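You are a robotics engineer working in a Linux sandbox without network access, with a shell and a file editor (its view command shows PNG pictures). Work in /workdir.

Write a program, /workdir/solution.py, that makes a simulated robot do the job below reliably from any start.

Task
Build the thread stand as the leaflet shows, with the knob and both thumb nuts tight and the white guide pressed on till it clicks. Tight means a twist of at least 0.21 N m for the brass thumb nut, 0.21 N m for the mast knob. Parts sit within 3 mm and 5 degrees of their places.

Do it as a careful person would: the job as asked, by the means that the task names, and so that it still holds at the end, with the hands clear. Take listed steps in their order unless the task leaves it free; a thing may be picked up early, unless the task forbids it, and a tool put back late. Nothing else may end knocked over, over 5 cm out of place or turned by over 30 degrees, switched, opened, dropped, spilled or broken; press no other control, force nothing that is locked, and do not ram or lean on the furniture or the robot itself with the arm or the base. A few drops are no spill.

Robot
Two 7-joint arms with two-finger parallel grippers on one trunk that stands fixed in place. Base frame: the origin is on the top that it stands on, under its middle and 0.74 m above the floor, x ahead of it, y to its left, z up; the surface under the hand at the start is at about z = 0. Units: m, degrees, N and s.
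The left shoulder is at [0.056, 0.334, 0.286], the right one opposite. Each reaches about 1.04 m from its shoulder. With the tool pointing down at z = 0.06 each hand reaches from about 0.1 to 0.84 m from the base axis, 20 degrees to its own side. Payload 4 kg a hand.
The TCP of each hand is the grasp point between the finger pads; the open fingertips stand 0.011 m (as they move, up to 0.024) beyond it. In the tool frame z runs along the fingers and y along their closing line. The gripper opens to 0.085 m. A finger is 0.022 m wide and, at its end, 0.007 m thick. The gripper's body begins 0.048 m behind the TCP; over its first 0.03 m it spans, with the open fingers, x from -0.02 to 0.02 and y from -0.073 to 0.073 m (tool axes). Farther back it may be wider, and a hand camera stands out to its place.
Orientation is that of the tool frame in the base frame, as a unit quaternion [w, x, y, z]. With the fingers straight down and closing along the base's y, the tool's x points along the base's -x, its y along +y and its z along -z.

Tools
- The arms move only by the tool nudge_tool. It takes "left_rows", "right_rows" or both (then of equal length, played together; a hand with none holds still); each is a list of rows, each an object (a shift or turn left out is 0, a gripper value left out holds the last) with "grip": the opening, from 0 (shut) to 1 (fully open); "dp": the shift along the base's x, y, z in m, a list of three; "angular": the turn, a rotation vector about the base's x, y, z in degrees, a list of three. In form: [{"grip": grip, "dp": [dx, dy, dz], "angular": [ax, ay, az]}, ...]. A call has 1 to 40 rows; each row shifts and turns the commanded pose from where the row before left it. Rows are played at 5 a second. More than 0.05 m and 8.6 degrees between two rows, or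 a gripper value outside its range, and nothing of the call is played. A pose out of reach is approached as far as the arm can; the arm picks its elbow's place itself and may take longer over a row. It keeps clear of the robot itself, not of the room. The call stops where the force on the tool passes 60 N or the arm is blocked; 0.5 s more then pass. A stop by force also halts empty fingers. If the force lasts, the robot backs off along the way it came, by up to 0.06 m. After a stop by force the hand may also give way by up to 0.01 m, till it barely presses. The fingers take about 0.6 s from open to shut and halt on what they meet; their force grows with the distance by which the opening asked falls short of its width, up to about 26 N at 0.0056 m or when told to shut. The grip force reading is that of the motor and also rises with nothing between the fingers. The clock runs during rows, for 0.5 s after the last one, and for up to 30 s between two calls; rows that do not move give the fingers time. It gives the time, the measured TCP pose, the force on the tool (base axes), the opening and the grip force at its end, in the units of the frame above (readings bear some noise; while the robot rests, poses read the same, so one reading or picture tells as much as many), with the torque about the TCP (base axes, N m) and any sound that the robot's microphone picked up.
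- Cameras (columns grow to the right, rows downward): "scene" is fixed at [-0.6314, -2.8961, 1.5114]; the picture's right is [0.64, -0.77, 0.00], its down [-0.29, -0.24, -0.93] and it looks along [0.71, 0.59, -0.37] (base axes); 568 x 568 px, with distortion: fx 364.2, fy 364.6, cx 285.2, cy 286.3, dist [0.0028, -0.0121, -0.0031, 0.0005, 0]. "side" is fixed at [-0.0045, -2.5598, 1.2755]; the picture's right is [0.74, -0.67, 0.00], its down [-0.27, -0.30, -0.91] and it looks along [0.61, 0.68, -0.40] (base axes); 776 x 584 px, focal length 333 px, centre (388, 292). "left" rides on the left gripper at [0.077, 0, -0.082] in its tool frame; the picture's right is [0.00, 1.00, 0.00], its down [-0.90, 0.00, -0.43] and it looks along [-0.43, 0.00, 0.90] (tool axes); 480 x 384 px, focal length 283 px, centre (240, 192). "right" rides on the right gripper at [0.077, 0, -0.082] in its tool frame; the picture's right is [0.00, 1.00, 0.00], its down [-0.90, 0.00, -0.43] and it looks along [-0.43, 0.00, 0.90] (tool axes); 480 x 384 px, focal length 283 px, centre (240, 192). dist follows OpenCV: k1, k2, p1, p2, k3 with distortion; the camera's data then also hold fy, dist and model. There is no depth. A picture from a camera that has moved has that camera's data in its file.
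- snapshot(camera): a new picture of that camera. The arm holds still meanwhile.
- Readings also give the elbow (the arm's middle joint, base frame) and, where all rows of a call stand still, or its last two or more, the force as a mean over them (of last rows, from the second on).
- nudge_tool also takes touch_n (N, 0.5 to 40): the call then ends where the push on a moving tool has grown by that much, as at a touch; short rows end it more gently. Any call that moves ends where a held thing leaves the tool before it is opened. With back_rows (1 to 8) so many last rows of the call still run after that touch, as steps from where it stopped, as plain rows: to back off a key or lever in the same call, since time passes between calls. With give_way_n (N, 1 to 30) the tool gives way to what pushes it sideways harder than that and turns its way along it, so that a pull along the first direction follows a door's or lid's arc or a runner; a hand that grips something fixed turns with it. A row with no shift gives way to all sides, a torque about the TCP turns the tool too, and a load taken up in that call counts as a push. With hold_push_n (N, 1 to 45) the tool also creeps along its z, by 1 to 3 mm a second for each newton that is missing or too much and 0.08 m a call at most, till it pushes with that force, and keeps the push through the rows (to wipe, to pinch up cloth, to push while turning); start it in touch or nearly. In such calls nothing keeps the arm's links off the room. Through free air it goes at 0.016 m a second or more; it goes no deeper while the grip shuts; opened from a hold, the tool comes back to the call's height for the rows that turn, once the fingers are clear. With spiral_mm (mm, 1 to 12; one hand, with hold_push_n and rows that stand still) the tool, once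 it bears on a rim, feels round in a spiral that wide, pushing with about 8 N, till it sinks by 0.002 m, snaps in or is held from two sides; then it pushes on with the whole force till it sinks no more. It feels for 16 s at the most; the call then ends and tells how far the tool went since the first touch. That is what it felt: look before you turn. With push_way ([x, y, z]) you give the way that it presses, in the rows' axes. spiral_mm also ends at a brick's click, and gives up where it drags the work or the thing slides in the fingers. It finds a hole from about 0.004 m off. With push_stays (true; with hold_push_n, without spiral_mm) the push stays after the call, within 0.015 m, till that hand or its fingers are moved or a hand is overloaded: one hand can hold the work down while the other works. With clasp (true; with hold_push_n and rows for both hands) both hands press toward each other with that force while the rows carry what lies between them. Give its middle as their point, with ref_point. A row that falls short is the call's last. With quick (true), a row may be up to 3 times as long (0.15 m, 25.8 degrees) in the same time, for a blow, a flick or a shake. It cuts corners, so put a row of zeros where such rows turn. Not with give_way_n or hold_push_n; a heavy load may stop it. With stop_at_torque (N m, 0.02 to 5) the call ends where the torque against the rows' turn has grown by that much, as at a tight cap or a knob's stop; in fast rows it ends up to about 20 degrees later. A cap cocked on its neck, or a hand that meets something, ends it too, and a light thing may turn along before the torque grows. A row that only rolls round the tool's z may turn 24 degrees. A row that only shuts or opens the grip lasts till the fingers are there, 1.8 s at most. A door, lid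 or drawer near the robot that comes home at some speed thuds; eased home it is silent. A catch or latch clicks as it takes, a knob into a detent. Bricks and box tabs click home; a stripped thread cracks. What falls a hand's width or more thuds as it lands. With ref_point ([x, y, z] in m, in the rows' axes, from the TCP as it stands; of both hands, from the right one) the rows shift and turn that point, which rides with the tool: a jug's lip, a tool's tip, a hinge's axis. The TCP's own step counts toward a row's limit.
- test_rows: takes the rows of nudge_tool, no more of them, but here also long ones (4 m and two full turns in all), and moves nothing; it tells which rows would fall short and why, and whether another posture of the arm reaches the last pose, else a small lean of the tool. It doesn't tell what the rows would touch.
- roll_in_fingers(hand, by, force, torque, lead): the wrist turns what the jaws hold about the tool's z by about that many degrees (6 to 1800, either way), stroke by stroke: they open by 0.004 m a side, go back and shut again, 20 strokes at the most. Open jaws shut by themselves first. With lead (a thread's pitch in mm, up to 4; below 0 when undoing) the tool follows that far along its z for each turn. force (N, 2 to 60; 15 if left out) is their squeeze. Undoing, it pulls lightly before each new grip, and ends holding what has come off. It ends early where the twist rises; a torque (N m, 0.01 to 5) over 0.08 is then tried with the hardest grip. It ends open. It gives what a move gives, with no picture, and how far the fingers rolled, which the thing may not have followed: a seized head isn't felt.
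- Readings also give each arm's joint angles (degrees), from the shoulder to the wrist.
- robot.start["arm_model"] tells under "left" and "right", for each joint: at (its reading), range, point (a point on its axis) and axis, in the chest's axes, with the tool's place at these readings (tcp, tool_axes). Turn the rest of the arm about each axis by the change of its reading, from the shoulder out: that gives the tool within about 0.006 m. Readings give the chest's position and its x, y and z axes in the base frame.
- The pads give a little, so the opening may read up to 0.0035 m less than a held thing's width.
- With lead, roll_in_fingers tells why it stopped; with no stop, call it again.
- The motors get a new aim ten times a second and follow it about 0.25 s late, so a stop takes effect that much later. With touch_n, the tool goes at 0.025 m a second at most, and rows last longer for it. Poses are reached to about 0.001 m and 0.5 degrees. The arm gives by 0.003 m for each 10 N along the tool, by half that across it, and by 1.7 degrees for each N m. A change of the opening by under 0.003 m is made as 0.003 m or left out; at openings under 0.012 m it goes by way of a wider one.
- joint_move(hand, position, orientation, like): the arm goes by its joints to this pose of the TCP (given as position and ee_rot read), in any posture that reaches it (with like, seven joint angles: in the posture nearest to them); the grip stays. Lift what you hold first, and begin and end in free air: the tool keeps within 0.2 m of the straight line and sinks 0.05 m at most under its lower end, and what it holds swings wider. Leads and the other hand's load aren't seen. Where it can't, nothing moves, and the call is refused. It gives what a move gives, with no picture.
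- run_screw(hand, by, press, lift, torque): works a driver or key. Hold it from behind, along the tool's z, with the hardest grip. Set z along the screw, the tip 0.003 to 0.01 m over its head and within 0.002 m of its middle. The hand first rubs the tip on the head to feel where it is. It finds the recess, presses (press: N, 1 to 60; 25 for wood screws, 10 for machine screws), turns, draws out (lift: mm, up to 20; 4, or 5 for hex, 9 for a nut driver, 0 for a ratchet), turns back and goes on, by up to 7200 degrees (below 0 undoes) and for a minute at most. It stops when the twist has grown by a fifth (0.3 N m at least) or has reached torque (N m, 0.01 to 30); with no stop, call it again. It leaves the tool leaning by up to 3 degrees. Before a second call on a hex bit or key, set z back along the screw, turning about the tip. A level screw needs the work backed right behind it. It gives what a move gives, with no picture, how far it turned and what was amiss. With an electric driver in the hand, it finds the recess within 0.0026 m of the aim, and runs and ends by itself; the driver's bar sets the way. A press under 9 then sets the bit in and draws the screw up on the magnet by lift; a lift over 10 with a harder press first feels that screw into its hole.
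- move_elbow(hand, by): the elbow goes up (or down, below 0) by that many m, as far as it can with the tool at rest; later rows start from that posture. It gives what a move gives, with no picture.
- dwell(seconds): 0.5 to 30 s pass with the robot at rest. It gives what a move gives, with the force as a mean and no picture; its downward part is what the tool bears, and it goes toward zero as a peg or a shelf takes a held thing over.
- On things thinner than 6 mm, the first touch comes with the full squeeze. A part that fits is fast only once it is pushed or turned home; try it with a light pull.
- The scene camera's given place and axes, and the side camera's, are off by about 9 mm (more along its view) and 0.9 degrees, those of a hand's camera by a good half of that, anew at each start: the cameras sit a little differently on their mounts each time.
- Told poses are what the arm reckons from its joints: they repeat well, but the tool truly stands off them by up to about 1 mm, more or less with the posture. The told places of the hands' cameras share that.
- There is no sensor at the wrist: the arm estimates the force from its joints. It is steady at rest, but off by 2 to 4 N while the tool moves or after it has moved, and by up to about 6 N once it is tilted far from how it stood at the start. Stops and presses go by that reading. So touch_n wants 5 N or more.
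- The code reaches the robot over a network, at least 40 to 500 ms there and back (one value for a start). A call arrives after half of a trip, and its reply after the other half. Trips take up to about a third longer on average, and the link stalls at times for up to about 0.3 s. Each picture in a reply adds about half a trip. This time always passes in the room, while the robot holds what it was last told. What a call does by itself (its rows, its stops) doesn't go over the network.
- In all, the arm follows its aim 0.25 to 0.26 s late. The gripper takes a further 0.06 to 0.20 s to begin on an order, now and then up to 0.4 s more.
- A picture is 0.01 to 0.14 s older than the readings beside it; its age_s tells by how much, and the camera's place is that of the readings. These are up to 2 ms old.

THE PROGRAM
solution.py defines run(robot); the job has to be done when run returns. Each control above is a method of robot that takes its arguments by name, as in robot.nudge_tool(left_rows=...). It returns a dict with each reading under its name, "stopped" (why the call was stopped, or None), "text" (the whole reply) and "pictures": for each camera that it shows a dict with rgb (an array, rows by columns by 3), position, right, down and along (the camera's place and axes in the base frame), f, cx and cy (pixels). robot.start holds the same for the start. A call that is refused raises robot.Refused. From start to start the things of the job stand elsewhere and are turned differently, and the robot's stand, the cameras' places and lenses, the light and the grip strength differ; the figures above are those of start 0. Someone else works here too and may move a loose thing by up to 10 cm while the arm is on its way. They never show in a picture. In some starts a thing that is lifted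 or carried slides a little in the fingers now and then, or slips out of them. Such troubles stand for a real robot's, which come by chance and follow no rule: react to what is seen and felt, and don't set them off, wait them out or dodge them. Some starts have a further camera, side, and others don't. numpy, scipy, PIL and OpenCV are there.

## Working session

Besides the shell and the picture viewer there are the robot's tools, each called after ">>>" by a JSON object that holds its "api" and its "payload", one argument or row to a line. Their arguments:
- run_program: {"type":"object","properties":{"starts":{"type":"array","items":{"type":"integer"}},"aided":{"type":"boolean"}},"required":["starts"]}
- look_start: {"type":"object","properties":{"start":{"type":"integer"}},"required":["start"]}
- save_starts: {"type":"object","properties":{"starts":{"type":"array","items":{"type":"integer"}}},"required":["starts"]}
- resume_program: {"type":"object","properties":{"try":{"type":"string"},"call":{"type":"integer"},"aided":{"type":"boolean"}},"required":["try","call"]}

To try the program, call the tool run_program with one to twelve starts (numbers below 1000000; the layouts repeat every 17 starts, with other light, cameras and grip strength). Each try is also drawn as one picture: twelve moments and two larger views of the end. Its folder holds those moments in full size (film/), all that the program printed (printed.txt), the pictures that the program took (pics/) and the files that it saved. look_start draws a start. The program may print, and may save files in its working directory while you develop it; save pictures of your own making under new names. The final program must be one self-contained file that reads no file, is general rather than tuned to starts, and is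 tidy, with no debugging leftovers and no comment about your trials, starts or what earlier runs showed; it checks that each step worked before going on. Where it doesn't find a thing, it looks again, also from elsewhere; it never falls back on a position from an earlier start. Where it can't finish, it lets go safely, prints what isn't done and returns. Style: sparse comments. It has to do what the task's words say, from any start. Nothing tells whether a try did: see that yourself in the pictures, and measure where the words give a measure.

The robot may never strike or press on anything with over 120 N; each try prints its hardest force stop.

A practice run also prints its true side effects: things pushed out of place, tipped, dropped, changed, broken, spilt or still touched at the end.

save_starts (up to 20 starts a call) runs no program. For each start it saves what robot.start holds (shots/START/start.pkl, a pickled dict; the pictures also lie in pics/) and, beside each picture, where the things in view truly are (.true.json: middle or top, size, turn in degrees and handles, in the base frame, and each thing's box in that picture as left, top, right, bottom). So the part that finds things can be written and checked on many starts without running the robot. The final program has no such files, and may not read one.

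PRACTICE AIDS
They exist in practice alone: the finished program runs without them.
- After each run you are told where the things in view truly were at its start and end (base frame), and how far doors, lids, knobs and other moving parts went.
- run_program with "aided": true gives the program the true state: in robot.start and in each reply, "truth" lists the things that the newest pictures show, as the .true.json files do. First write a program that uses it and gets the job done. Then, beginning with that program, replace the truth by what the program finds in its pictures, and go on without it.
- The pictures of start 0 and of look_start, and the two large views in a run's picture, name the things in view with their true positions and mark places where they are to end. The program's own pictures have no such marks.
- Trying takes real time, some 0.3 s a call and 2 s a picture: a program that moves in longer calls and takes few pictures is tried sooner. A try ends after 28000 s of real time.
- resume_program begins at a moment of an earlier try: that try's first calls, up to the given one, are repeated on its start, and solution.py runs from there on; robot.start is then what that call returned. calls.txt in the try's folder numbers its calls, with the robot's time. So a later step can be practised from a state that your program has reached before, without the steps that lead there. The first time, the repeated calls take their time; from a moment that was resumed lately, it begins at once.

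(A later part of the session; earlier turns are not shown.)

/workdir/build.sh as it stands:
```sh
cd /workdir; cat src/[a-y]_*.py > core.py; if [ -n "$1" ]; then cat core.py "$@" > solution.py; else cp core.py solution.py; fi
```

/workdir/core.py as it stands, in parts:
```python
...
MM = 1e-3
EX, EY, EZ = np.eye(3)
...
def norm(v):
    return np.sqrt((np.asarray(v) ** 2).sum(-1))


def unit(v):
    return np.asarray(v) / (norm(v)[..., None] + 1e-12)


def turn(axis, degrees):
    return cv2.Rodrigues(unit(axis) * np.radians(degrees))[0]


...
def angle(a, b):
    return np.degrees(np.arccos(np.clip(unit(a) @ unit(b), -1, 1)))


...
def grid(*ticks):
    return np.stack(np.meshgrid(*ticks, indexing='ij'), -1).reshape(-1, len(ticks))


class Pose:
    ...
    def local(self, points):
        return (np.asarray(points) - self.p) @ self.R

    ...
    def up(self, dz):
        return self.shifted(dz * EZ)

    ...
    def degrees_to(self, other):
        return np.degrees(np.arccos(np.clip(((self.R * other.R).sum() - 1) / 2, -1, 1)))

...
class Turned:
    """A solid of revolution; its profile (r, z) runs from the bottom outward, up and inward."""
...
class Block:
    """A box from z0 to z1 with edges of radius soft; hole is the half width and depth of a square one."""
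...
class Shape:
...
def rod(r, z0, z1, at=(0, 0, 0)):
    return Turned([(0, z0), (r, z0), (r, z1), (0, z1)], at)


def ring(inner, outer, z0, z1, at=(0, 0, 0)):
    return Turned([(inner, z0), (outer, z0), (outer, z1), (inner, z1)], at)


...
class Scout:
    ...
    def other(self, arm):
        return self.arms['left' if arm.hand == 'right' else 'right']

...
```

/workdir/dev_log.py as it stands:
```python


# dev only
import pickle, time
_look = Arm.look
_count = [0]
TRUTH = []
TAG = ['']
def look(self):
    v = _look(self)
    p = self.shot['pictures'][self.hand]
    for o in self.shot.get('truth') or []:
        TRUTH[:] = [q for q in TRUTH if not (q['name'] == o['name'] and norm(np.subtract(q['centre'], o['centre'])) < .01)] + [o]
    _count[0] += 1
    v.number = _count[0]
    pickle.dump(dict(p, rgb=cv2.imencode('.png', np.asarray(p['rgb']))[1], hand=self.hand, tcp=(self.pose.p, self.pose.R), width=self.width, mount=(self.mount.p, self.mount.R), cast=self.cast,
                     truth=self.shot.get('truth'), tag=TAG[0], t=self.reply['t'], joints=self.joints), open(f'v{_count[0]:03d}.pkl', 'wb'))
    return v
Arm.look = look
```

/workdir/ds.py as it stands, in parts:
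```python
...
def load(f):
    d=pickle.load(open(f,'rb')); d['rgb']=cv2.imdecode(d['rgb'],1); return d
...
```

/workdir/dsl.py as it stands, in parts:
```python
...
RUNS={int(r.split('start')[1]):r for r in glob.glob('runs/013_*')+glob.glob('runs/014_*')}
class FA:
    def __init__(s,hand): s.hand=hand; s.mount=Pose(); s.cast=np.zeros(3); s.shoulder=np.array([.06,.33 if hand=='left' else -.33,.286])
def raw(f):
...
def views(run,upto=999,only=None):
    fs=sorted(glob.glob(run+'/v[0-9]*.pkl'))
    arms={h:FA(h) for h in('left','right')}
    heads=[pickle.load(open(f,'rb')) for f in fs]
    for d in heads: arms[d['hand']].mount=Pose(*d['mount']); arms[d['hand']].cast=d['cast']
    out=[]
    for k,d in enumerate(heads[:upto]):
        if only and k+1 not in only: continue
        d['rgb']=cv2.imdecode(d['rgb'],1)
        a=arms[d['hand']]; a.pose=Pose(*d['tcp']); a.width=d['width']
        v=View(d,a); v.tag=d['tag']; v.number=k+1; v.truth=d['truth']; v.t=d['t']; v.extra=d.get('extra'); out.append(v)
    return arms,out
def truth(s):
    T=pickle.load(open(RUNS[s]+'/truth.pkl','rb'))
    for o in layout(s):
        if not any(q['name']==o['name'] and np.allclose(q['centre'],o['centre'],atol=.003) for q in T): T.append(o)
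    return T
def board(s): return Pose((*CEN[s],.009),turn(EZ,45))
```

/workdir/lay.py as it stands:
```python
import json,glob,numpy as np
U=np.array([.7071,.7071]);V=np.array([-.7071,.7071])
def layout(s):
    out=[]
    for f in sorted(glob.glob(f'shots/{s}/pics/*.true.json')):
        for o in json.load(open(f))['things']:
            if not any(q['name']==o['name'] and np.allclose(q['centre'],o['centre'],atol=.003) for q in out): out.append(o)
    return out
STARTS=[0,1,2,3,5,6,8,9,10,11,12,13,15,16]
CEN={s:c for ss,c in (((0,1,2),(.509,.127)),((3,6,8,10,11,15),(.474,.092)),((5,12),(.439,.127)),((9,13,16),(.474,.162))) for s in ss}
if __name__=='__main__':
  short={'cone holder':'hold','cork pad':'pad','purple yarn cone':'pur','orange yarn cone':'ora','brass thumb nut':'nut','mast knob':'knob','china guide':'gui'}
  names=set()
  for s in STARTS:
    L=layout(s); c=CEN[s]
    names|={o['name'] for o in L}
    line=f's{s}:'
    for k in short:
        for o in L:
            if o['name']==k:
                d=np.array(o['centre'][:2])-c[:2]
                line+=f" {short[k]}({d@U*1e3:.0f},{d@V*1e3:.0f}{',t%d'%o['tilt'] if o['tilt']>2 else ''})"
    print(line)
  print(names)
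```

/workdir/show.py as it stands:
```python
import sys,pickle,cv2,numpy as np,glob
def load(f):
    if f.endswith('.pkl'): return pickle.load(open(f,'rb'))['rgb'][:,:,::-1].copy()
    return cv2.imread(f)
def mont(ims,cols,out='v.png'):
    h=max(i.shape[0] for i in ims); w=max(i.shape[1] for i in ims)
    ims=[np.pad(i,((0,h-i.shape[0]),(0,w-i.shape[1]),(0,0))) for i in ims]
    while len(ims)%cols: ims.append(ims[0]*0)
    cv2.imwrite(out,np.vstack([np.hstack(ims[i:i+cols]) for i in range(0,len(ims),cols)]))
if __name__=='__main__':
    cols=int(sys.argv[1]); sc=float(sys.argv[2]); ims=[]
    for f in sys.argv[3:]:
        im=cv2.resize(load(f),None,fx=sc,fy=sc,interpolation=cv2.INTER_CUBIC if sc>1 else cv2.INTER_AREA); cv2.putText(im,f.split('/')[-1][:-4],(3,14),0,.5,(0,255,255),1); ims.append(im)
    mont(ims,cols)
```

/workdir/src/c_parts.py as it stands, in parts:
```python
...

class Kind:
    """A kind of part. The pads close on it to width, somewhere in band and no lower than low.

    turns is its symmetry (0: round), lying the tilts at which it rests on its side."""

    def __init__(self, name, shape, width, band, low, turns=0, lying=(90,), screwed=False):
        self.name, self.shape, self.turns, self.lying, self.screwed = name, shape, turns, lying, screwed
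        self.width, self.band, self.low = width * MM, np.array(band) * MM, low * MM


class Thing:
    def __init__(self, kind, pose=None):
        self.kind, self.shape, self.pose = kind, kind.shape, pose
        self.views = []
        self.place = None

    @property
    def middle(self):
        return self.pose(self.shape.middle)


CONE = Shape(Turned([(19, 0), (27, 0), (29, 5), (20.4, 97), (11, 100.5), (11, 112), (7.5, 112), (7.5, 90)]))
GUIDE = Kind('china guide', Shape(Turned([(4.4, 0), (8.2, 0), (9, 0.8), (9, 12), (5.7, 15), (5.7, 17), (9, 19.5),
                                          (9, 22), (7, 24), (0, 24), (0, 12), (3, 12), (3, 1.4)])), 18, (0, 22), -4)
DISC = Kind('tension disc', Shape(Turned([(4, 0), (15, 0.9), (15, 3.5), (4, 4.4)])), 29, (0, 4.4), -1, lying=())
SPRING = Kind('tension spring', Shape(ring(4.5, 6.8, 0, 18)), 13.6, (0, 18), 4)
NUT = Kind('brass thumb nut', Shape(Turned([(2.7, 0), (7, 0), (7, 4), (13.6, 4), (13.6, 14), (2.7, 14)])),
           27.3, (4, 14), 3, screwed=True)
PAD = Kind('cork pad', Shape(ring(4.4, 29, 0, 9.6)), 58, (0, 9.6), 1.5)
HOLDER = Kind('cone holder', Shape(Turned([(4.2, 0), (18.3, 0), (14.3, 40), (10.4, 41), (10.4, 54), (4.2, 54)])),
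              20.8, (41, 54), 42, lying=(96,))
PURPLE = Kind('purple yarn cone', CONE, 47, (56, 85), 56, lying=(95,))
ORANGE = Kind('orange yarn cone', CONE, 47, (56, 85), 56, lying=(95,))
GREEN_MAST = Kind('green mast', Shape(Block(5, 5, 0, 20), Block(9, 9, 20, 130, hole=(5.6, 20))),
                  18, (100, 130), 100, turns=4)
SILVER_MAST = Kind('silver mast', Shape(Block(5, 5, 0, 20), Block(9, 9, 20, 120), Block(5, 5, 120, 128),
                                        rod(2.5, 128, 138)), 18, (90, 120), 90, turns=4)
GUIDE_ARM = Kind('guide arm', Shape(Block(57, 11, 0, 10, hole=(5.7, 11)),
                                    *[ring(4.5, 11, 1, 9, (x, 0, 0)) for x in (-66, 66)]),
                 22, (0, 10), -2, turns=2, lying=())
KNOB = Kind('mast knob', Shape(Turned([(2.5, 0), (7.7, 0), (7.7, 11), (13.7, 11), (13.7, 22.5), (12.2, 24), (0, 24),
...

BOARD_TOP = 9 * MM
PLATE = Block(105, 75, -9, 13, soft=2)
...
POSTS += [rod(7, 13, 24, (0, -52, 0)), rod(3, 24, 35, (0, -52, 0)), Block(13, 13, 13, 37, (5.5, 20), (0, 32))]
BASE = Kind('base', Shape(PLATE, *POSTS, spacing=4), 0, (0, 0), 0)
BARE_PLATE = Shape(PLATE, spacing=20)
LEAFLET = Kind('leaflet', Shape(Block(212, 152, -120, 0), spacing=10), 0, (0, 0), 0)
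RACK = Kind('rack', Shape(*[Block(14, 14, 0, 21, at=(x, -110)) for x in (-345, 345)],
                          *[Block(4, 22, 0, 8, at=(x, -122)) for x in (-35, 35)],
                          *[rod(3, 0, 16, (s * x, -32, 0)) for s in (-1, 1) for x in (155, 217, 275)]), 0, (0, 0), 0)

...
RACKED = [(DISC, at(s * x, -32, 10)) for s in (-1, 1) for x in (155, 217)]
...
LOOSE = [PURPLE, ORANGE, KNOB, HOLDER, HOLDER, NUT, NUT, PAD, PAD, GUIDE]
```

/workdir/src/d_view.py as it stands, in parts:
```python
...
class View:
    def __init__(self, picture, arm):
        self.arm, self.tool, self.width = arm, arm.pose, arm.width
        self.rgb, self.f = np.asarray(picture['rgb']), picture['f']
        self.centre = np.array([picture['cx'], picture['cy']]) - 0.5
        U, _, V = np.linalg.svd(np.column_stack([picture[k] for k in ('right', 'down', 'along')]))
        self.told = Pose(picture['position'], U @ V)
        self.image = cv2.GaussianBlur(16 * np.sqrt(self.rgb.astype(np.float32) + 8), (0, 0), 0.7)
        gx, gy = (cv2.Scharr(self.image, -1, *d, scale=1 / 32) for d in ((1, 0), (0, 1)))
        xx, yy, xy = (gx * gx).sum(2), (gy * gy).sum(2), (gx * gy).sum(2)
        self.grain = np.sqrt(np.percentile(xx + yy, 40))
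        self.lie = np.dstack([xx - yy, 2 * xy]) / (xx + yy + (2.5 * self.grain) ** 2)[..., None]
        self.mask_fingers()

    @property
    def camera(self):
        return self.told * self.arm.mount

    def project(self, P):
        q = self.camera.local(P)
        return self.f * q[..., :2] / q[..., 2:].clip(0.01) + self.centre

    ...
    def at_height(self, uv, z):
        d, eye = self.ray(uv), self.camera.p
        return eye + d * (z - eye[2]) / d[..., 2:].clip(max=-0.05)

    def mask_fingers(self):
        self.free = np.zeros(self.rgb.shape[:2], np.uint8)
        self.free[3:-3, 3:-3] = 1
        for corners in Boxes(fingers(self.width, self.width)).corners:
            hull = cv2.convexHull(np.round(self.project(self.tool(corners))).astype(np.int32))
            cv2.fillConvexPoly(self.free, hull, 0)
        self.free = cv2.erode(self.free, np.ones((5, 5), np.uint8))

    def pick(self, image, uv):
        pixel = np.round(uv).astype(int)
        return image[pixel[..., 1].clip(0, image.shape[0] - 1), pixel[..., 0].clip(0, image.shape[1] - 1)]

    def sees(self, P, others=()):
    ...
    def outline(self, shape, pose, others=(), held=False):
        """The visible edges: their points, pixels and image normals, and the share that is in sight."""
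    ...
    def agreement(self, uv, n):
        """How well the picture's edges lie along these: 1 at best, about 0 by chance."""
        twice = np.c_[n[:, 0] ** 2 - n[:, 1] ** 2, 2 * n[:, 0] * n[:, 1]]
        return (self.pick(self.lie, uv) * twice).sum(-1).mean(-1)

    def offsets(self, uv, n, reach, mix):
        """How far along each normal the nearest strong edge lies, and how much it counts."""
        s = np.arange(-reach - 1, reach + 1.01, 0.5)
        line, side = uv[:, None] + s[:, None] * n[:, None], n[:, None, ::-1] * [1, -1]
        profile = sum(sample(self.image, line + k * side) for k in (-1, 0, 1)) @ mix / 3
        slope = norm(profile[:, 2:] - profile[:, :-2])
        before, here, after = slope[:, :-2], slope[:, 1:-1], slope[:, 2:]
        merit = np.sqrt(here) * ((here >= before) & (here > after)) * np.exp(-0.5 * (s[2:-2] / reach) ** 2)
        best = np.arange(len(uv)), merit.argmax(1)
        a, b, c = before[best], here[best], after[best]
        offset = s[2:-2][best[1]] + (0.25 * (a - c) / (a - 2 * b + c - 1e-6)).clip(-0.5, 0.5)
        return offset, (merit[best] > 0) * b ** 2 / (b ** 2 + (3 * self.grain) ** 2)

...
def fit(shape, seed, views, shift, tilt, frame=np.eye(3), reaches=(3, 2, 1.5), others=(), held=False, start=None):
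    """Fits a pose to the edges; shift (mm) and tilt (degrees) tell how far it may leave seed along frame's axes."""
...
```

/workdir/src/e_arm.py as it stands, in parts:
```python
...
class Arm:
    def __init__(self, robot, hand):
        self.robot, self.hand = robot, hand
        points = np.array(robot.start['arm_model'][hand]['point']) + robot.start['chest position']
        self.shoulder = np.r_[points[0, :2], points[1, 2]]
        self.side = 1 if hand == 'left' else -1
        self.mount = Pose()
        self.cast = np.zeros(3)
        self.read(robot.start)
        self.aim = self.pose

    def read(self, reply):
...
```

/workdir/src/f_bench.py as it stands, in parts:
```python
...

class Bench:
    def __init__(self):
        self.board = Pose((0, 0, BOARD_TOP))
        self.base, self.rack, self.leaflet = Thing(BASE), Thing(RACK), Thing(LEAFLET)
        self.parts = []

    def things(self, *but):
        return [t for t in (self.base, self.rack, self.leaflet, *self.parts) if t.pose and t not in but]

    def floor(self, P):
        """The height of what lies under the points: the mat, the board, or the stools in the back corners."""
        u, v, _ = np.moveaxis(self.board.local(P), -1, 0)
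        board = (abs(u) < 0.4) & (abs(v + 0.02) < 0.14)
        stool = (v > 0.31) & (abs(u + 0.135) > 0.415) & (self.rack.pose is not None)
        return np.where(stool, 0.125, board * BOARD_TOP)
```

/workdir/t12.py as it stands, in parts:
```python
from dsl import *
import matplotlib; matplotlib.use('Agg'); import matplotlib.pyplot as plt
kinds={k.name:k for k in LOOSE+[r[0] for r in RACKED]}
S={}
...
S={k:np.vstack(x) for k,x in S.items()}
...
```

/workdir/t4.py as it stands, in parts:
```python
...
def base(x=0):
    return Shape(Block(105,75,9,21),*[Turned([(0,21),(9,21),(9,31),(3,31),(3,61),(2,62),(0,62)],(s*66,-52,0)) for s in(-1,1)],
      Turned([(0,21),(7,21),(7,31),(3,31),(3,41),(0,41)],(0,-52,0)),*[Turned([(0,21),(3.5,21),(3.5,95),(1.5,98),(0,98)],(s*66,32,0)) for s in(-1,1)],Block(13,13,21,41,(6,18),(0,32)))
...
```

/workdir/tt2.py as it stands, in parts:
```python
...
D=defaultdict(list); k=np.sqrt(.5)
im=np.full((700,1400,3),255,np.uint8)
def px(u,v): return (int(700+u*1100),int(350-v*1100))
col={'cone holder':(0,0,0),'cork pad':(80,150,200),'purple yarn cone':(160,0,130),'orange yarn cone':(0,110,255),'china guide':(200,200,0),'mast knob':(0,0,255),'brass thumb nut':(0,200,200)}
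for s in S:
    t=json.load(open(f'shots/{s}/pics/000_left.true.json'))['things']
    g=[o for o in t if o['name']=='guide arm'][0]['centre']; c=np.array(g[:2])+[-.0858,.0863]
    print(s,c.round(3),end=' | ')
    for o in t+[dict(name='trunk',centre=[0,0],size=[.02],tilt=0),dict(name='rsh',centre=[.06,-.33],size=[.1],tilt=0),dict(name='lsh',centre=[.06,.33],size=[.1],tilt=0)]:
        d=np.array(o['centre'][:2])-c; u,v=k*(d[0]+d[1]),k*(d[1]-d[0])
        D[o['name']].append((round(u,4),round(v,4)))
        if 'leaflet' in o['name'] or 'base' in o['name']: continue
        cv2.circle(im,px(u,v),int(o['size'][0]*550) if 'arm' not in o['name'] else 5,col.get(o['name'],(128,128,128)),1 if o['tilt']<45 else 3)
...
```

```bash
cd /workdir && python - <<'E'
s=open('t12.py').read()
s=s.replace("import matplotlib; matplotlib.use('Agg'); import matplotlib.pyplot as plt\n","")
s=s[:s.index("fig,ax=")]+'''
im=np.full((700,1400,3),255,np.uint8)
cols=[(0,200,200),(0,160,0),(160,160,0),(0,100,200),(150,150,150),(0,0,255),(0,170,255),(90,60,60),(0,0,0),(200,0,200),(0,80,0),(0,90,255),(255,150,100),(255,0,0),(0,0,0)]
for i,(k,x) in enumerate(S.items()):
    f=np.c_[x[:,0]-x[:,1],x[:,2]-x[:,1],x[:,1]]
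    print(f'{k:18s}',*[np.round(np.percentile(f[:,j],[8,50,92]),2) for j in range(3)])
    cv2.putText(im,k,(560,20+16*i),0,.5,cols[i],1)
    for a,b,c in f[np.random.choice(len(f),min(len(f),900),False)]:
        cv2.circle(im,(int(260+a*280),int(400-b*280)),1,cols[i],-1); cv2.circle(im,(int(1000+a*280),int(180-c*240)),1,cols[i],-1)
cv2.imwrite('v.png',im)
'''
open('t12.py','w').write(s)
E
python t12.py
```

```text
wood               [-0.04 -0.    0.04] [-0.05  0.01  0.1 ] [-0.46 -0.    0.15]
mat                [-0.38 -0.36 -0.33] [0.15 0.18 0.21] [-0.4  -0.28 -0.16]
plate              [-0.57 -0.49 -0.35] [0.18 0.22 0.25] [-0.65 -0.39 -0.2 ]
tension disc       [-0.18 -0.14 -0.11] [0.25 0.29 0.34] [-0.55 -0.29  0.44]
tension spring     [-0.16 -0.1   0.01] [0.08 0.25 0.33] [-1.73 -0.98 -0.66]
brass thumb nut    [-0.12  0.08  0.12] [-0.72 -0.61 -0.22] [-0.63 -0.21  0.4 ]
cone holder        [-0.19 -0.12 -0.04] [0.13 0.25 0.33] [-1.68 -1.3  -0.91]
purple yarn cone   [0.19 0.24 0.28] [0.93 0.98 1.02] [-1.4  -1.12 -0.92]
green mast         [-0.46 -0.38 -0.17] [0.03 0.08 0.13] [-0.95 -0.75 -0.39]
china guide        [-0.18 -0.16 -0.14] [0.25 0.27 0.3 ] [-0.04  0.25  0.41]
cork pad           [0.08 0.09 0.11] [-0.15 -0.13 -0.11] [-0.2  -0.08  0.02]
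mast knob          [0.6  1.1  1.25] [0.33 0.37 0.41] [-1.36 -1.17 -0.57]
orange yarn cone   [0.17 0.58 0.63] [-1.02 -0.87  0.07] [-0.96 -0.58 -0.27]
silver mast        [-0.17 -0.04  0.02] [0.   0.08 0.32] [-0.57 -0.39 -0.07]
```

View /workdir/v.png

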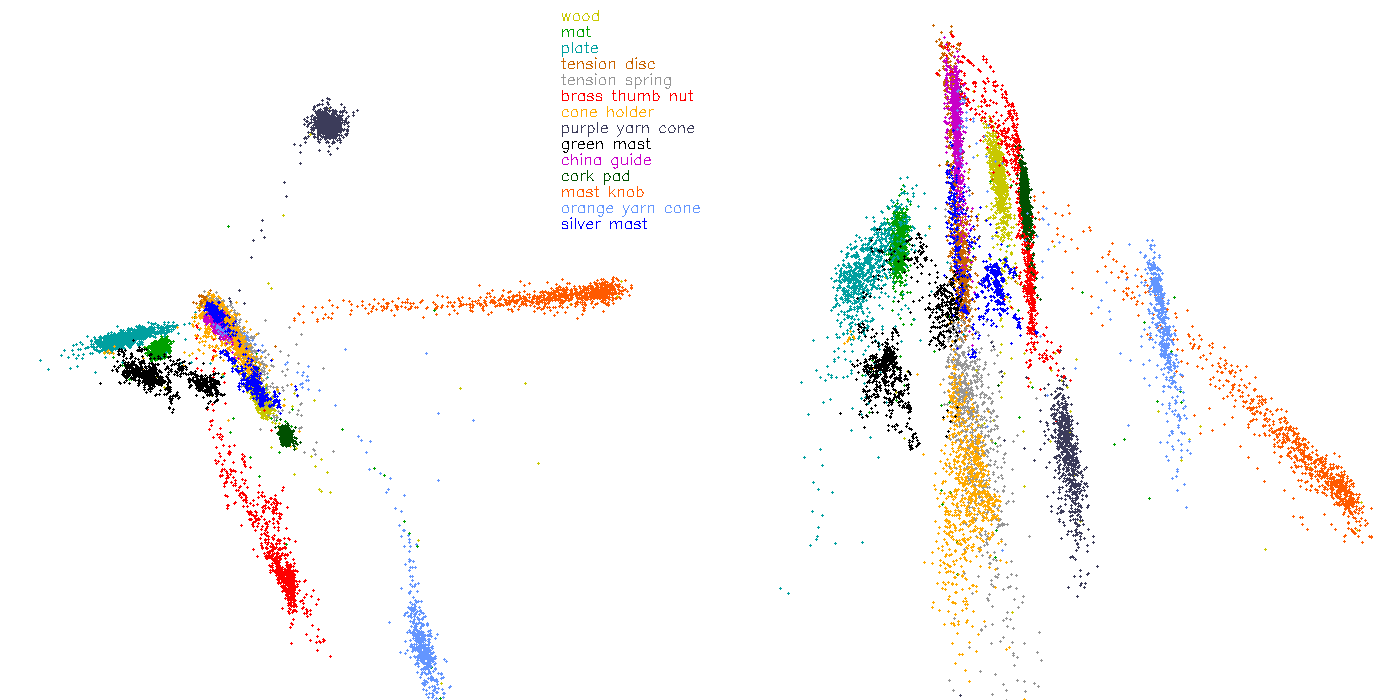

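```bash
cd /workdir && cat > t13.py <<'E'
from dsl import *
for s,name in((5,'orange yarn cone'),(11,'orange yarn cone'),(11,'china guide')):
    last=None
    for f in sorted(glob.glob(RUNS[s]+'/v*.pkl')):
        d=pickle.load(open(f,'rb'))
        for o in d['truth'] or []:
            if o['name']==name:
                print(f[-7:-4],d['hand'][0],d['t'],np.round(np.array(o['centre'])*1e3).astype(int),'tcp d',np.round((d['tcp'][0]-o['centre'])*1e3).astype(int),end=' | ') if last!=o['centre'] or int(f[-7:-4]) in range(9,19) else 0
                last=o['centre']
    print()
print([ (o['centre'],o['tilt']) for o in truth(11) if o['name']=='china guide'])
E
python t13.py
```

```text
001 r 24.6 [693 106  56] tcp d [-201  -25  306] | 009 l 57.0 [693 106  56] tcp d [-242   73  277] | 010 l 60.5 [693 106  56] tcp d [-123  319  257] | 011 l 64.0 [693 106  56] tcp d [-45 205 255] | 012 l 68.9 [693 106  56] tcp d [-58  65 258] | 013 l 72.2 [693 106  56] tcp d [-245   29  132] | 014 l 76.0 [693 106  56] tcp d [-255   29  131] | 015 l 79.6 [693 106  56] tcp d [-255   19  132] | 016 l 84.7 [643  28  56] tcp d [198 302  46] | 017 l 87.7 [643  28  56] tcp d [ 96 277 169] | 018 l 90.7 [643  28  56] tcp d [ 12 364  49] | 
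001 r 25.1 [766 325  65] tcp d [-274 -245  298] | 009 l 56.0 [766 325  65] tcp d [-284 -183  268] | 010 l 59.6 [766 325  65] tcp d [-161   59  249] | 011 l 63.1 [766 325  65] tcp d [-85 -54 245] | 012 l 68.1 [766 325  65] tcp d [-100 -194  248] | 013 l 71.5 [766 325  65] tcp d [-288 -227  123] | 014 l 75.1 [766 325  65] tcp d [-298 -227  123] | 015 l 78.8 [766 325  65] tcp d [-298 -237  124] | 016 l 83.1 [766 325  65] tcp d [-86 133  71] | 017 l 86.0 [714 333  65] tcp d [ 44   7 137] | 018 l 87.9 [714 333  65] tcp d [ 68 -54 162] | 
001 r 25.1 [314  64  18] tcp d [178  16 345] | 009 l 56.0 [314  64  18] tcp d [168  78 315] | 010 l 59.6 [314  64  18] tcp d [291 320 296] | 011 l 63.1 [314  64  18] tcp d [368 207 292] | 012 l 68.1 [314  64  18] tcp d [352  67 295] | 013 l 71.5 [314  64  18] tcp d [164  34 170] | 014 l 75.1 [314  64  18] tcp d [154  34 170] | 015 l 78.8 [314  64  18] tcp d [154  24 171] | 016 l 83.1 [314  64  18] tcp d [366 394 118] | 017 l 86.0 [313  60  18] tcp d [445 280 184] | 018 l 87.9 [313  60  18] tcp d [469 219 209] | 
[([0.313, 0.06, 0.018], 88), ([0.314, 0.064, 0.018], 90)]
```

```bash
cd /workdir && python - <<'E'
s=open('src/c_parts.py').read()
a=s.index("class Kind:"); b=s.index("BOARD_TOP =")
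s=s[:a]+'''class Kind:
    """A kind of part. The pads close on it to width, at the height hold on its axis.

    tint bounds log(red / green), log(blue / green) and log(green), all against the board's wood.
    turns is its symmetry (0: round), rests the tilts at which it lies still."""

    def __init__(self, name, shape, tint=None, width=0, hold=0, turns=0, rests=(0, 90, 180), screwed=False):
        self.name, self.shape, self.turns, self.rests, self.screwed = name, shape, turns, rests, screwed
        self.tint, self.width, self.hold = np.array(tint), width * MM, hold * MM

    def attitudes(self):
        for tilt in (*self.rests, 14):
            yaws = np.arange(0, 360, 45 if tilt == 14 else 15) if tilt % 180 else np.arange(0, 360, 15)[:24 // (self.turns or 24)]
            yield from (turn(EZ, yaw) @ turn(EY, tilt) for yaw in yaws)


class Thing:
    def __init__(self, kind, pose=None):
        self.kind, self.shape, self.pose = kind, kind.shape, pose
        self.views = []
        self.place = None

    @property
    def middle(self):
        return self.pose(self.shape.middle)


def grey(darkest, brightest):
    return (-0.25, -0.04), (0.12, 0.42), (darkest, brightest)


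ANY = (-5, 5)
GREEN = (-0.7, -0.15), (-0.02, 0.32), ANY
CONE = Shape(Turned([(19, 0), (27, 0), (29, 5), (20.4, 97), (11, 100.5), (11, 112), (7.5, 112), (7.5, 90)]))
GUIDE = Kind('china guide', Shape(Turned([(4.4, 0), (8.2, 0), (9, 0.8), (9, 12), (5.7, 15), (5.7, 17), (9, 19.5),
                                          (9, 22), (7, 24), (0, 24), (0, 12), (3, 12), (3, 1.4)])), grey(-0.3, 5), 18, 11)
DISC = Kind('tension disc', Shape(Turned([(4, 0), (15, 0.9), (15, 3.5), (4, 4.4)])), grey(-1, 5), 29, 2.2, rests=(0,))
SPRING = Kind('tension spring', Shape(ring(4.5, 6.8, 0, 18)), grey(-5, -0.5), 13.6, 11, rests=(0, 90))
NUT = Kind('brass thumb nut', Shape(Turned([(2.7, 0), (7, 0), (7, 4), (13.6, 4), (13.6, 14), (2.7, 14)])),
           ((-0.22, 0.25), (-1.1, -0.19), ANY), 27.3, 9, screwed=True)
PAD = Kind('cork pad', Shape(ring(4.4, 29, 0, 9.6)), ((0.055, 0.17), (-0.26, -0.07), ANY), 58, 5, rests=(0,))
HOLDER = Kind('cone holder', Shape(Turned([(4.2, 0), (18.3, 0), (14.3, 40), (10.4, 41), (10.4, 54), (4.2, 54)])),
              ((-0.25, 0.05), (0.03, 0.45), (-5, -0.7)), 20.8, 48, rests=(0, 96, 180))
PURPLE = Kind('purple yarn cone', CONE, ((0, 0.45), (0.65, 1.3), ANY), 47, 64, rests=(0, 95))
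ORANGE = Kind('orange yarn cone', CONE, ((0.35, 0.85), (-1.4, -0.5), ANY), 47, 64, rests=(0, 95))
GREEN_MAST = Kind('green mast', Shape(Block(5, 5, 0, 20), Block(9, 9, 20, 130, hole=(5.6, 20))),
                  GREEN, 18, 110, turns=4, rests=(0, 90))
SILVER_MAST = Kind('silver mast', Shape(Block(5, 5, 0, 20), Block(9, 9, 20, 120), Block(5, 5, 120, 128),
                                        rod(2.5, 128, 138)), ((-0.25, 0.06), (-0.03, 0.42), (-0.9, 5)), 18, 105, turns=4, rests=(0, 90))
GUIDE_ARM = Kind('guide arm', Shape(Block(57, 11, 0, 10, hole=(5.7, 11)),
                                    *[ring(4.5, 11, 1, 9, (x, 0, 0)) for x in (-66, 66)]), GREEN, 22, 5, turns=2, rests=(0,))
KNOB = Kind('mast knob', Shape(Turned([(2.5, 0), (7.7, 0), (7.7, 11), (13.7, 11), (13.7, 22.5), (12.2, 24), (0, 24),
                                       (0, 10), (2.5, 10)])), ((0.4, 1.6), (0.15, 0.6), ANY), 27.4, 17.5, rests=(0, 90, 62, 180), screwed=True)

'''+s[b:]
s=s.replace("POSTS, spacing=4), 0, (0, 0), 0)","POSTS, spacing=4))").replace("spacing=10), 0, (0, 0), 0)","spacing=10))").replace("(155, 217, 275)]), 0, (0, 0), 0)","(155, 217, 275)]))")
open('src/c_parts.py','w').write(s)

s=open('src/d_view.py').read()
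s=s.replace('''        self.mask_fingers()

    @property''','''        logs = np.log(cv2.GaussianBlur(self.rgb.astype(np.float32), (0, 0), 0.9) + 4)
        self.colour = logs - logs[..., 1:2] * np.float32([1, 0, 1])
        self.colour = self.colour[..., [0, 2, 1]]
        self.mask_fingers()

    @property''')
s=s.replace('''    def offsets(self, uv''','''    def tinted(self, kind, colour):
        low, high = (kind.tint.T + self.arm.wood).astype(np.float32)
        return (np.minimum(colour - low, high - colour) / np.float32([0.04, 0.04, 0.2]) + 0.5).clip(0, 1).min(-1)

    def size(self, shape, point):
        return self.f * shape.radius / norm(point - self.camera.p)

    def spots(self, kind):
        """The pixels round which the picture has most of this kind's colour."""
        size = self.size(kind.shape, self.at_height(self.centre, 0.02)) / 2
        tint = cv2.resize(self.tinted(kind, self.colour) * self.free, None, fx=0.5, fy=0.5, interpolation=cv2.INTER_AREA)
        peak = cv2.GaussianBlur(tint, (0, 0), 0.4 * size) - 0.8 * cv2.GaussianBlur(tint, (0, 0), size)
        rows, cols = np.nonzero((peak >= cv2.dilate(peak, np.ones((int(size) | 1,) * 2))) & (peak > 0.09))
        return 2 * np.c_[cols, rows][np.argsort(-peak[rows, cols])] + 0.5

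    def cover(self, kind, pose, slide=0):
        """How well the kind's colour fills its silhouette and ends there, at the best shift (in its own sizes)."""
        hull = cv2.convexHull(self.project(pose(kind.shape.skin)).astype(np.float32))[:, 0]
        hull = np.vstack([hull, hull[:1]])
        arc = np.r_[0, np.cumsum(norm(np.diff(hull, axis=0)))]
        rim = np.column_stack([np.interp(np.arange(24) / 24 * arc[-1], arc, c) for c in hull.T])
        out = unit(np.roll(rim, -1, 0) - np.roll(rim, 1, 0))[:, ::-1] * [1, -1]
        breadth = ((rim - rim.mean(0)) * out).sum(1).min()
        rings = rim + out * breadth * np.array([-0.55, -0.2, 0.25])[:, None, None]
        ticks = np.linspace(-1, 1, 9 if slide else 1) * slide * self.size(kind.shape, pose.p)
        shifts = grid(ticks, ticks)
        uv = rings + shifts[:, None, None]
        free = self.pick(self.free, uv)
        tint = (self.tinted(kind, self.pick(self.colour, uv)) * free).sum(2) / free.sum(2).clip(12)
        scores = tint @ [0.5, 0.5, -0.8] - 1e-4 * norm(shifts)
        return scores.max(), shifts[scores.argmax()]

    def offsets(self, uv''')
open('src/d_view.py','w').write(s)

s=open('src/e_arm.py').read()
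s=s.replace("self.cast = np.zeros(3)","self.wood = np.zeros(3)")
open('src/e_arm.py','w').write(s)

s=open('src/f_bench.py').read()
s=s.replace('''class Bench:''','''def wood_colour(views, board):
    P = board(grid(np.r_[-38:-12, 13:39] / 100, np.arange(-15, 12, 2) / 100, [0]))
    return np.median(np.vstack([v.pick(v.colour, v.project(P[v.sees(P)])) for v in views]), 0)


def likeness(kind, pose, views, others):
    """How well edges and colour bear out the pose (1 at best), and how much of a whole look that rests on."""
    total = np.zeros(3)
    for view in views:
        _, uv, n, share = view.outline(kind.shape, pose, others)
        if share > 0.3:
            weight = share ** 2 * (0.3 / norm(pose.p - view.camera.p)) ** 2
            total += weight * np.array([view.agreement(uv, n), view.cover(kind, pose)[0], 1])
    return total[:2] / (total[2] + 1e-9), total[2]


class Bench:''')
s=s.replace('''        return np.where(stool, 0.125, board * BOARD_TOP)
''','''        return np.where(stool, 0.125, board * BOARD_TOP)

    def settled(self, shape, pose):
        """The pose, raised or lowered till the shape rests on the bench or on the base's plate."""
        P = pose(shape.skin)
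        on_plate = (abs(self.base.pose.local(P)[:, :2]) < PLATE.half[:2]).all(1)
        return pose.up(-(P[:, 2] - self.floor(P) - on_plate * 13 * MM).min())

    def refine(self, kind, pose, views, others, reaches=(5, 3, 2, 1.5)):
        """Fits a loose part to the views."""
        for reach in reaches:
            pose = fit(kind.shape, self.settled(kind.shape, pose), views, (10, 10, 1), (6, 6, 10), reaches=[reach], others=others)
        return pose

    def guesses(self, kind, view, pixel):
        """The resting poses in which a part best fills the patch of its colour at pixel."""
        found = []
        for R in kind.attitudes():
            pose = Pose(view.at_height(pixel, 0.02) - R @ kind.shape.middle, R)
            for slide in (0, 0.4, 0.12):
                middle = self.settled(kind.shape, pose)(kind.shape.middle)
                if slide:
                    score, shift = view.cover(kind, Pose(middle - R @ kind.shape.middle, R), slide)
                goal = view.project(middle) + shift if slide else pixel
                pose = Pose(view.at_height(goal, middle[2]) - R @ kind.shape.middle, R)
            found.append((score, pose))
        found.sort(key=lambda f: -f[0])
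        best = []
        for score, pose in found:
            if score > 0.2 and all(angle(pose.z, other.z) > 25 or kind.turns and pose.degrees_to(other) > 25 for other in best):
                best.append(pose)
        return best[:5]

    def search(self, kind, views, others):
        """Parts of this kind that the views show apart from the others, the surest first."""
        found = []
        for view in views:
            for pixel in view.spots(kind)[:8]:
                point = view.at_height(pixel, BOARD_TOP + min(kind.shape.height, kind.width) / 2)
                u, v, _ = self.board.local(point)
                known = others + [thing for score, thing in found if score > 0.5]
                if not (-0.65 < u < 0.52 and -0.32 < v < 0.45 and view.sees(point[None], known)[0]):
                    continue
                fits = []
                for pose in self.guesses(kind, view, pixel):
                    near = [w for w in views if w.sees(pose(kind.shape.middle)[None], others)[0]]
                    near = sorted(near, key=lambda w: norm(w.camera.p - pose.p) * (w is not view))[:4]
                    if near:
                        pose = self.refine(kind, pose, near, others)
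                        parts, weight = likeness(kind, pose, near, others)
                        thing = Thing(kind, pose)
                        thing.views, thing.parts = near, (parts, weight)
                        fits.append((parts @ [0.7, 0.3], thing))
                found += sorted(fits, key=lambda f: -f[0])[:1]
        return sorted(found, key=lambda f: -f[0])
''')
open('src/f_bench.py','w').write(s)
s=open('dsl.py').read().replace("s.cast=np.zeros(3)","s.wood=np.zeros(3)").replace("arms[d['hand']].cast=d['cast']","arms[d['hand']].wood=d['cast']")
s+='''
def bench(s,arms,V):
    b=Bench(); b.board=b.base.pose=b.rack.pose=board(s)
    import re
    u,v,yaw=map(float,re.search(r'leaflet \\[\\s*(\\S+)\\s+(\\S+)\\s+\\S+\\] (\\S+)',open(RUNS[s]+'/printed.txt').read()).groups())
    b.leaflet.pose=Pose(b.board([u*MM,v*MM,.122]),turn(EZ,yaw)@turn(EX,60))
    for h,a in arms.items(): a.wood=wood_colour([v for v in V[:15] if v.arm is a],b.board)
    b.parts=[Thing(k,b.board*p) for k,p in RACKED]
    return b
'''
open('dsl.py','w').write(s)
s=open('dev_log.py').read().replace("cast=self.cast","cast=self.wood"); open('dev_log.py','w').write(s)
E
sh build.sh; cat > t14.py <<'E'
from dsl import *
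import time
for s in map(int,sys.argv[1:]):
    T=truth(s); arms,V=views(RUNS[s],15); b=bench(s,arms,V); print('s',s)
    for k in dict.fromkeys(LOOSE):
        t=time.time(); F=b.search(k,V,b.things()); line=f' {k.name[:10]:10s} {time.time()-t:.1f}s'
        kept=[]
        for sc,th in F:
            if any(norm(th.middle-o.middle)<k.shape.radius for o in kept): continue
            kept.append(th)
            tr=[o for o in T if o['name']==k.name]; o=min(tr,key=lambda o:norm(th.middle[:2]-o['centre'][:2])) if tr else None
            d=norm(th.middle[:2]-o['centre'][:2])*1e3 if o else 999
            line+=f" [{sc:.2f} e{th.parts[0][0]:.2f} c{th.parts[0][1]:.2f} w{th.parts[1]:.1f} t{angle(th.pose.z,EZ):.0f}"+(f"/{o['tilt']} d{d:.1f}]" if d<30 else f" FALSE {np.round(b.board.local(th.middle)[:2]*1e3).astype(int)}]")
            if len(kept)>LOOSE.count(k): break
        b.parts+=kept[:LOOSE.count(k)]
        print(line)
E
python t14.py 1 13
```

```text
s 1
 purple yar 1.2s [0.58 e0.46 c0.85 w1.2 t16/0 d13.2]
 orange yar 0.8s [0.81 e0.86 c0.68 w1.0 t1/0 d1.1]
 mast knob  0.4s [0.83 e0.81 c0.88 w1.5 t14/0 d0.9]
 cone holde 3.3s [0.64 e0.55 c0.86 w0.9 t98/97 d1.1] [0.45 e0.40 c0.57 w0.7 t7/0 d3.5] [0.22 e0.23 c0.19 w0.5 t99 FALSE [-399  317]]
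 brass thum 2.2s [0.88 e0.85 c0.96 w2.0 t1/0 d1.2] [0.87 e0.83 c0.96 w1.0 t4/0 d0.3] [0.17 e0.26 c-0.05 w1.3 t62 FALSE [-445   67]]
 cork pad   0.8s [0.93 e0.91 c1.00 w1.0 t1/0 d1.7] [0.93 e0.91 c0.98 w0.8 t1/0 d0.9] [0.20 e0.07 c0.51 w0.1 t27 FALSE [ 467 -302]]
 china guid 10.2s [0.66 e0.63 c0.74 w1.7 t15 FALSE [  66 -122]] [0.62 e0.47 c0.97 w3.9 t85/90 d1.0]
s 13
 purple yar 0.6s [0.67 e0.65 c0.72 w1.1 t99/95 d4.3]
 orange yar 0.7s [0.52 e0.39 c0.82 w0.9 t17/0 d13.9]
 mast knob  0.7s [0.85 e0.86 c0.84 w2.8 t2/0 d0.6] [0.05 e0.08 c0.00 w0.5 t72 FALSE [431  -3]]
 cone holde 4.1s [0.71 e0.67 c0.80 w1.6 t1/0 d0.3] [0.51 e0.35 c0.87 w1.4 t16/21 d3.0] [0.24 e0.18 c0.38 w1.3 t174 FALSE [-413  223]]
 brass thum 4.1s [0.90 e0.86 c0.99 w1.9 t3/0 d0.6] [0.84 e0.77 c0.99 w1.5 t4/0 d0.2] [0.19 e0.21 c0.15 w1.8 t26 FALSE [-224  -83]]
 cork pad   0.9s [0.83 e0.76 c1.00 w1.0 t17/17 d0.2] [0.83 e0.78 c0.95 w1.5 t0/0 d0.7] [0.10 e0.08 c0.15 w1.0 t17 FALSE [368  61]]
 china guid 10.5s [0.56 e0.51 c0.66 w2.2 t15 FALSE [  67 -121]] [0.51 e0.42 c0.72 w0.9 t14/90 d3.9]
```

```bash
cd /workdir && cat >> dsl.py <<'E'
def tile(v,kind,pose,others=(),S=260,text='',held=False,shape=None):
    shape=shape or kind.shape
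    c=v.project(pose(shape.middle)); r=max(14,1.25*v.size(shape,pose(shape.middle))); k=S/(2*r)
    M=np.array([[k,0,S/2-k*c[0]],[0,k,S/2-k*c[1]]])
    im=cv2.warpAffine(np.ascontiguousarray(v.rgb[:,:,::-1]),M,(S,S),flags=cv2.INTER_CUBIC)
    P,uv,n,sh=v.outline(shape,pose,others,held)
    for p in uv@M[:,:2].T+M[:,2]: cv2.circle(im,(int(p[0]*8),int(p[1]*8)),7,(255,255,0),-1,cv2.LINE_AA,3)
    cv2.putText(im,f'{getattr(v,"number","")} {text} e{v.agreement(uv,n) if len(uv) else 0:.2f}',(3,13),0,.42,(0,255,255),1)
    return im
E
cat > t15.py <<'E'
from dsl import *
ims=[]
for s,k in((1,PURPLE),(13,ORANGE),(1,HOLDER),(13,GUIDE)):
    T=truth(s); arms,V=views(RUNS[s]); b=bench(s,arms,V)
    o=[o for o in T if o['name']==k.name and (o['tilt']<3 or k is GUIDE)][0]
    R=turn(EZ,o['yaw'])@turn(EY,o['tilt']) 
    pose=Pose(np.array(o['centre'])-R@k.shape.middle,R)
    near=[v for v in V if v.sees(pose(k.shape.middle)[None],b.things())[0]]
    near=[v for v in near if v.number<16][:4]+[v for v in near if v.tag==k.name][:2]
    row=[tile(v,k,pose,b.things()) for v in near]; ims+=row+[row[0]*0]*(6-len(row))
mont(ims,6)
E
python t15.py
```

```text
(no output)
```

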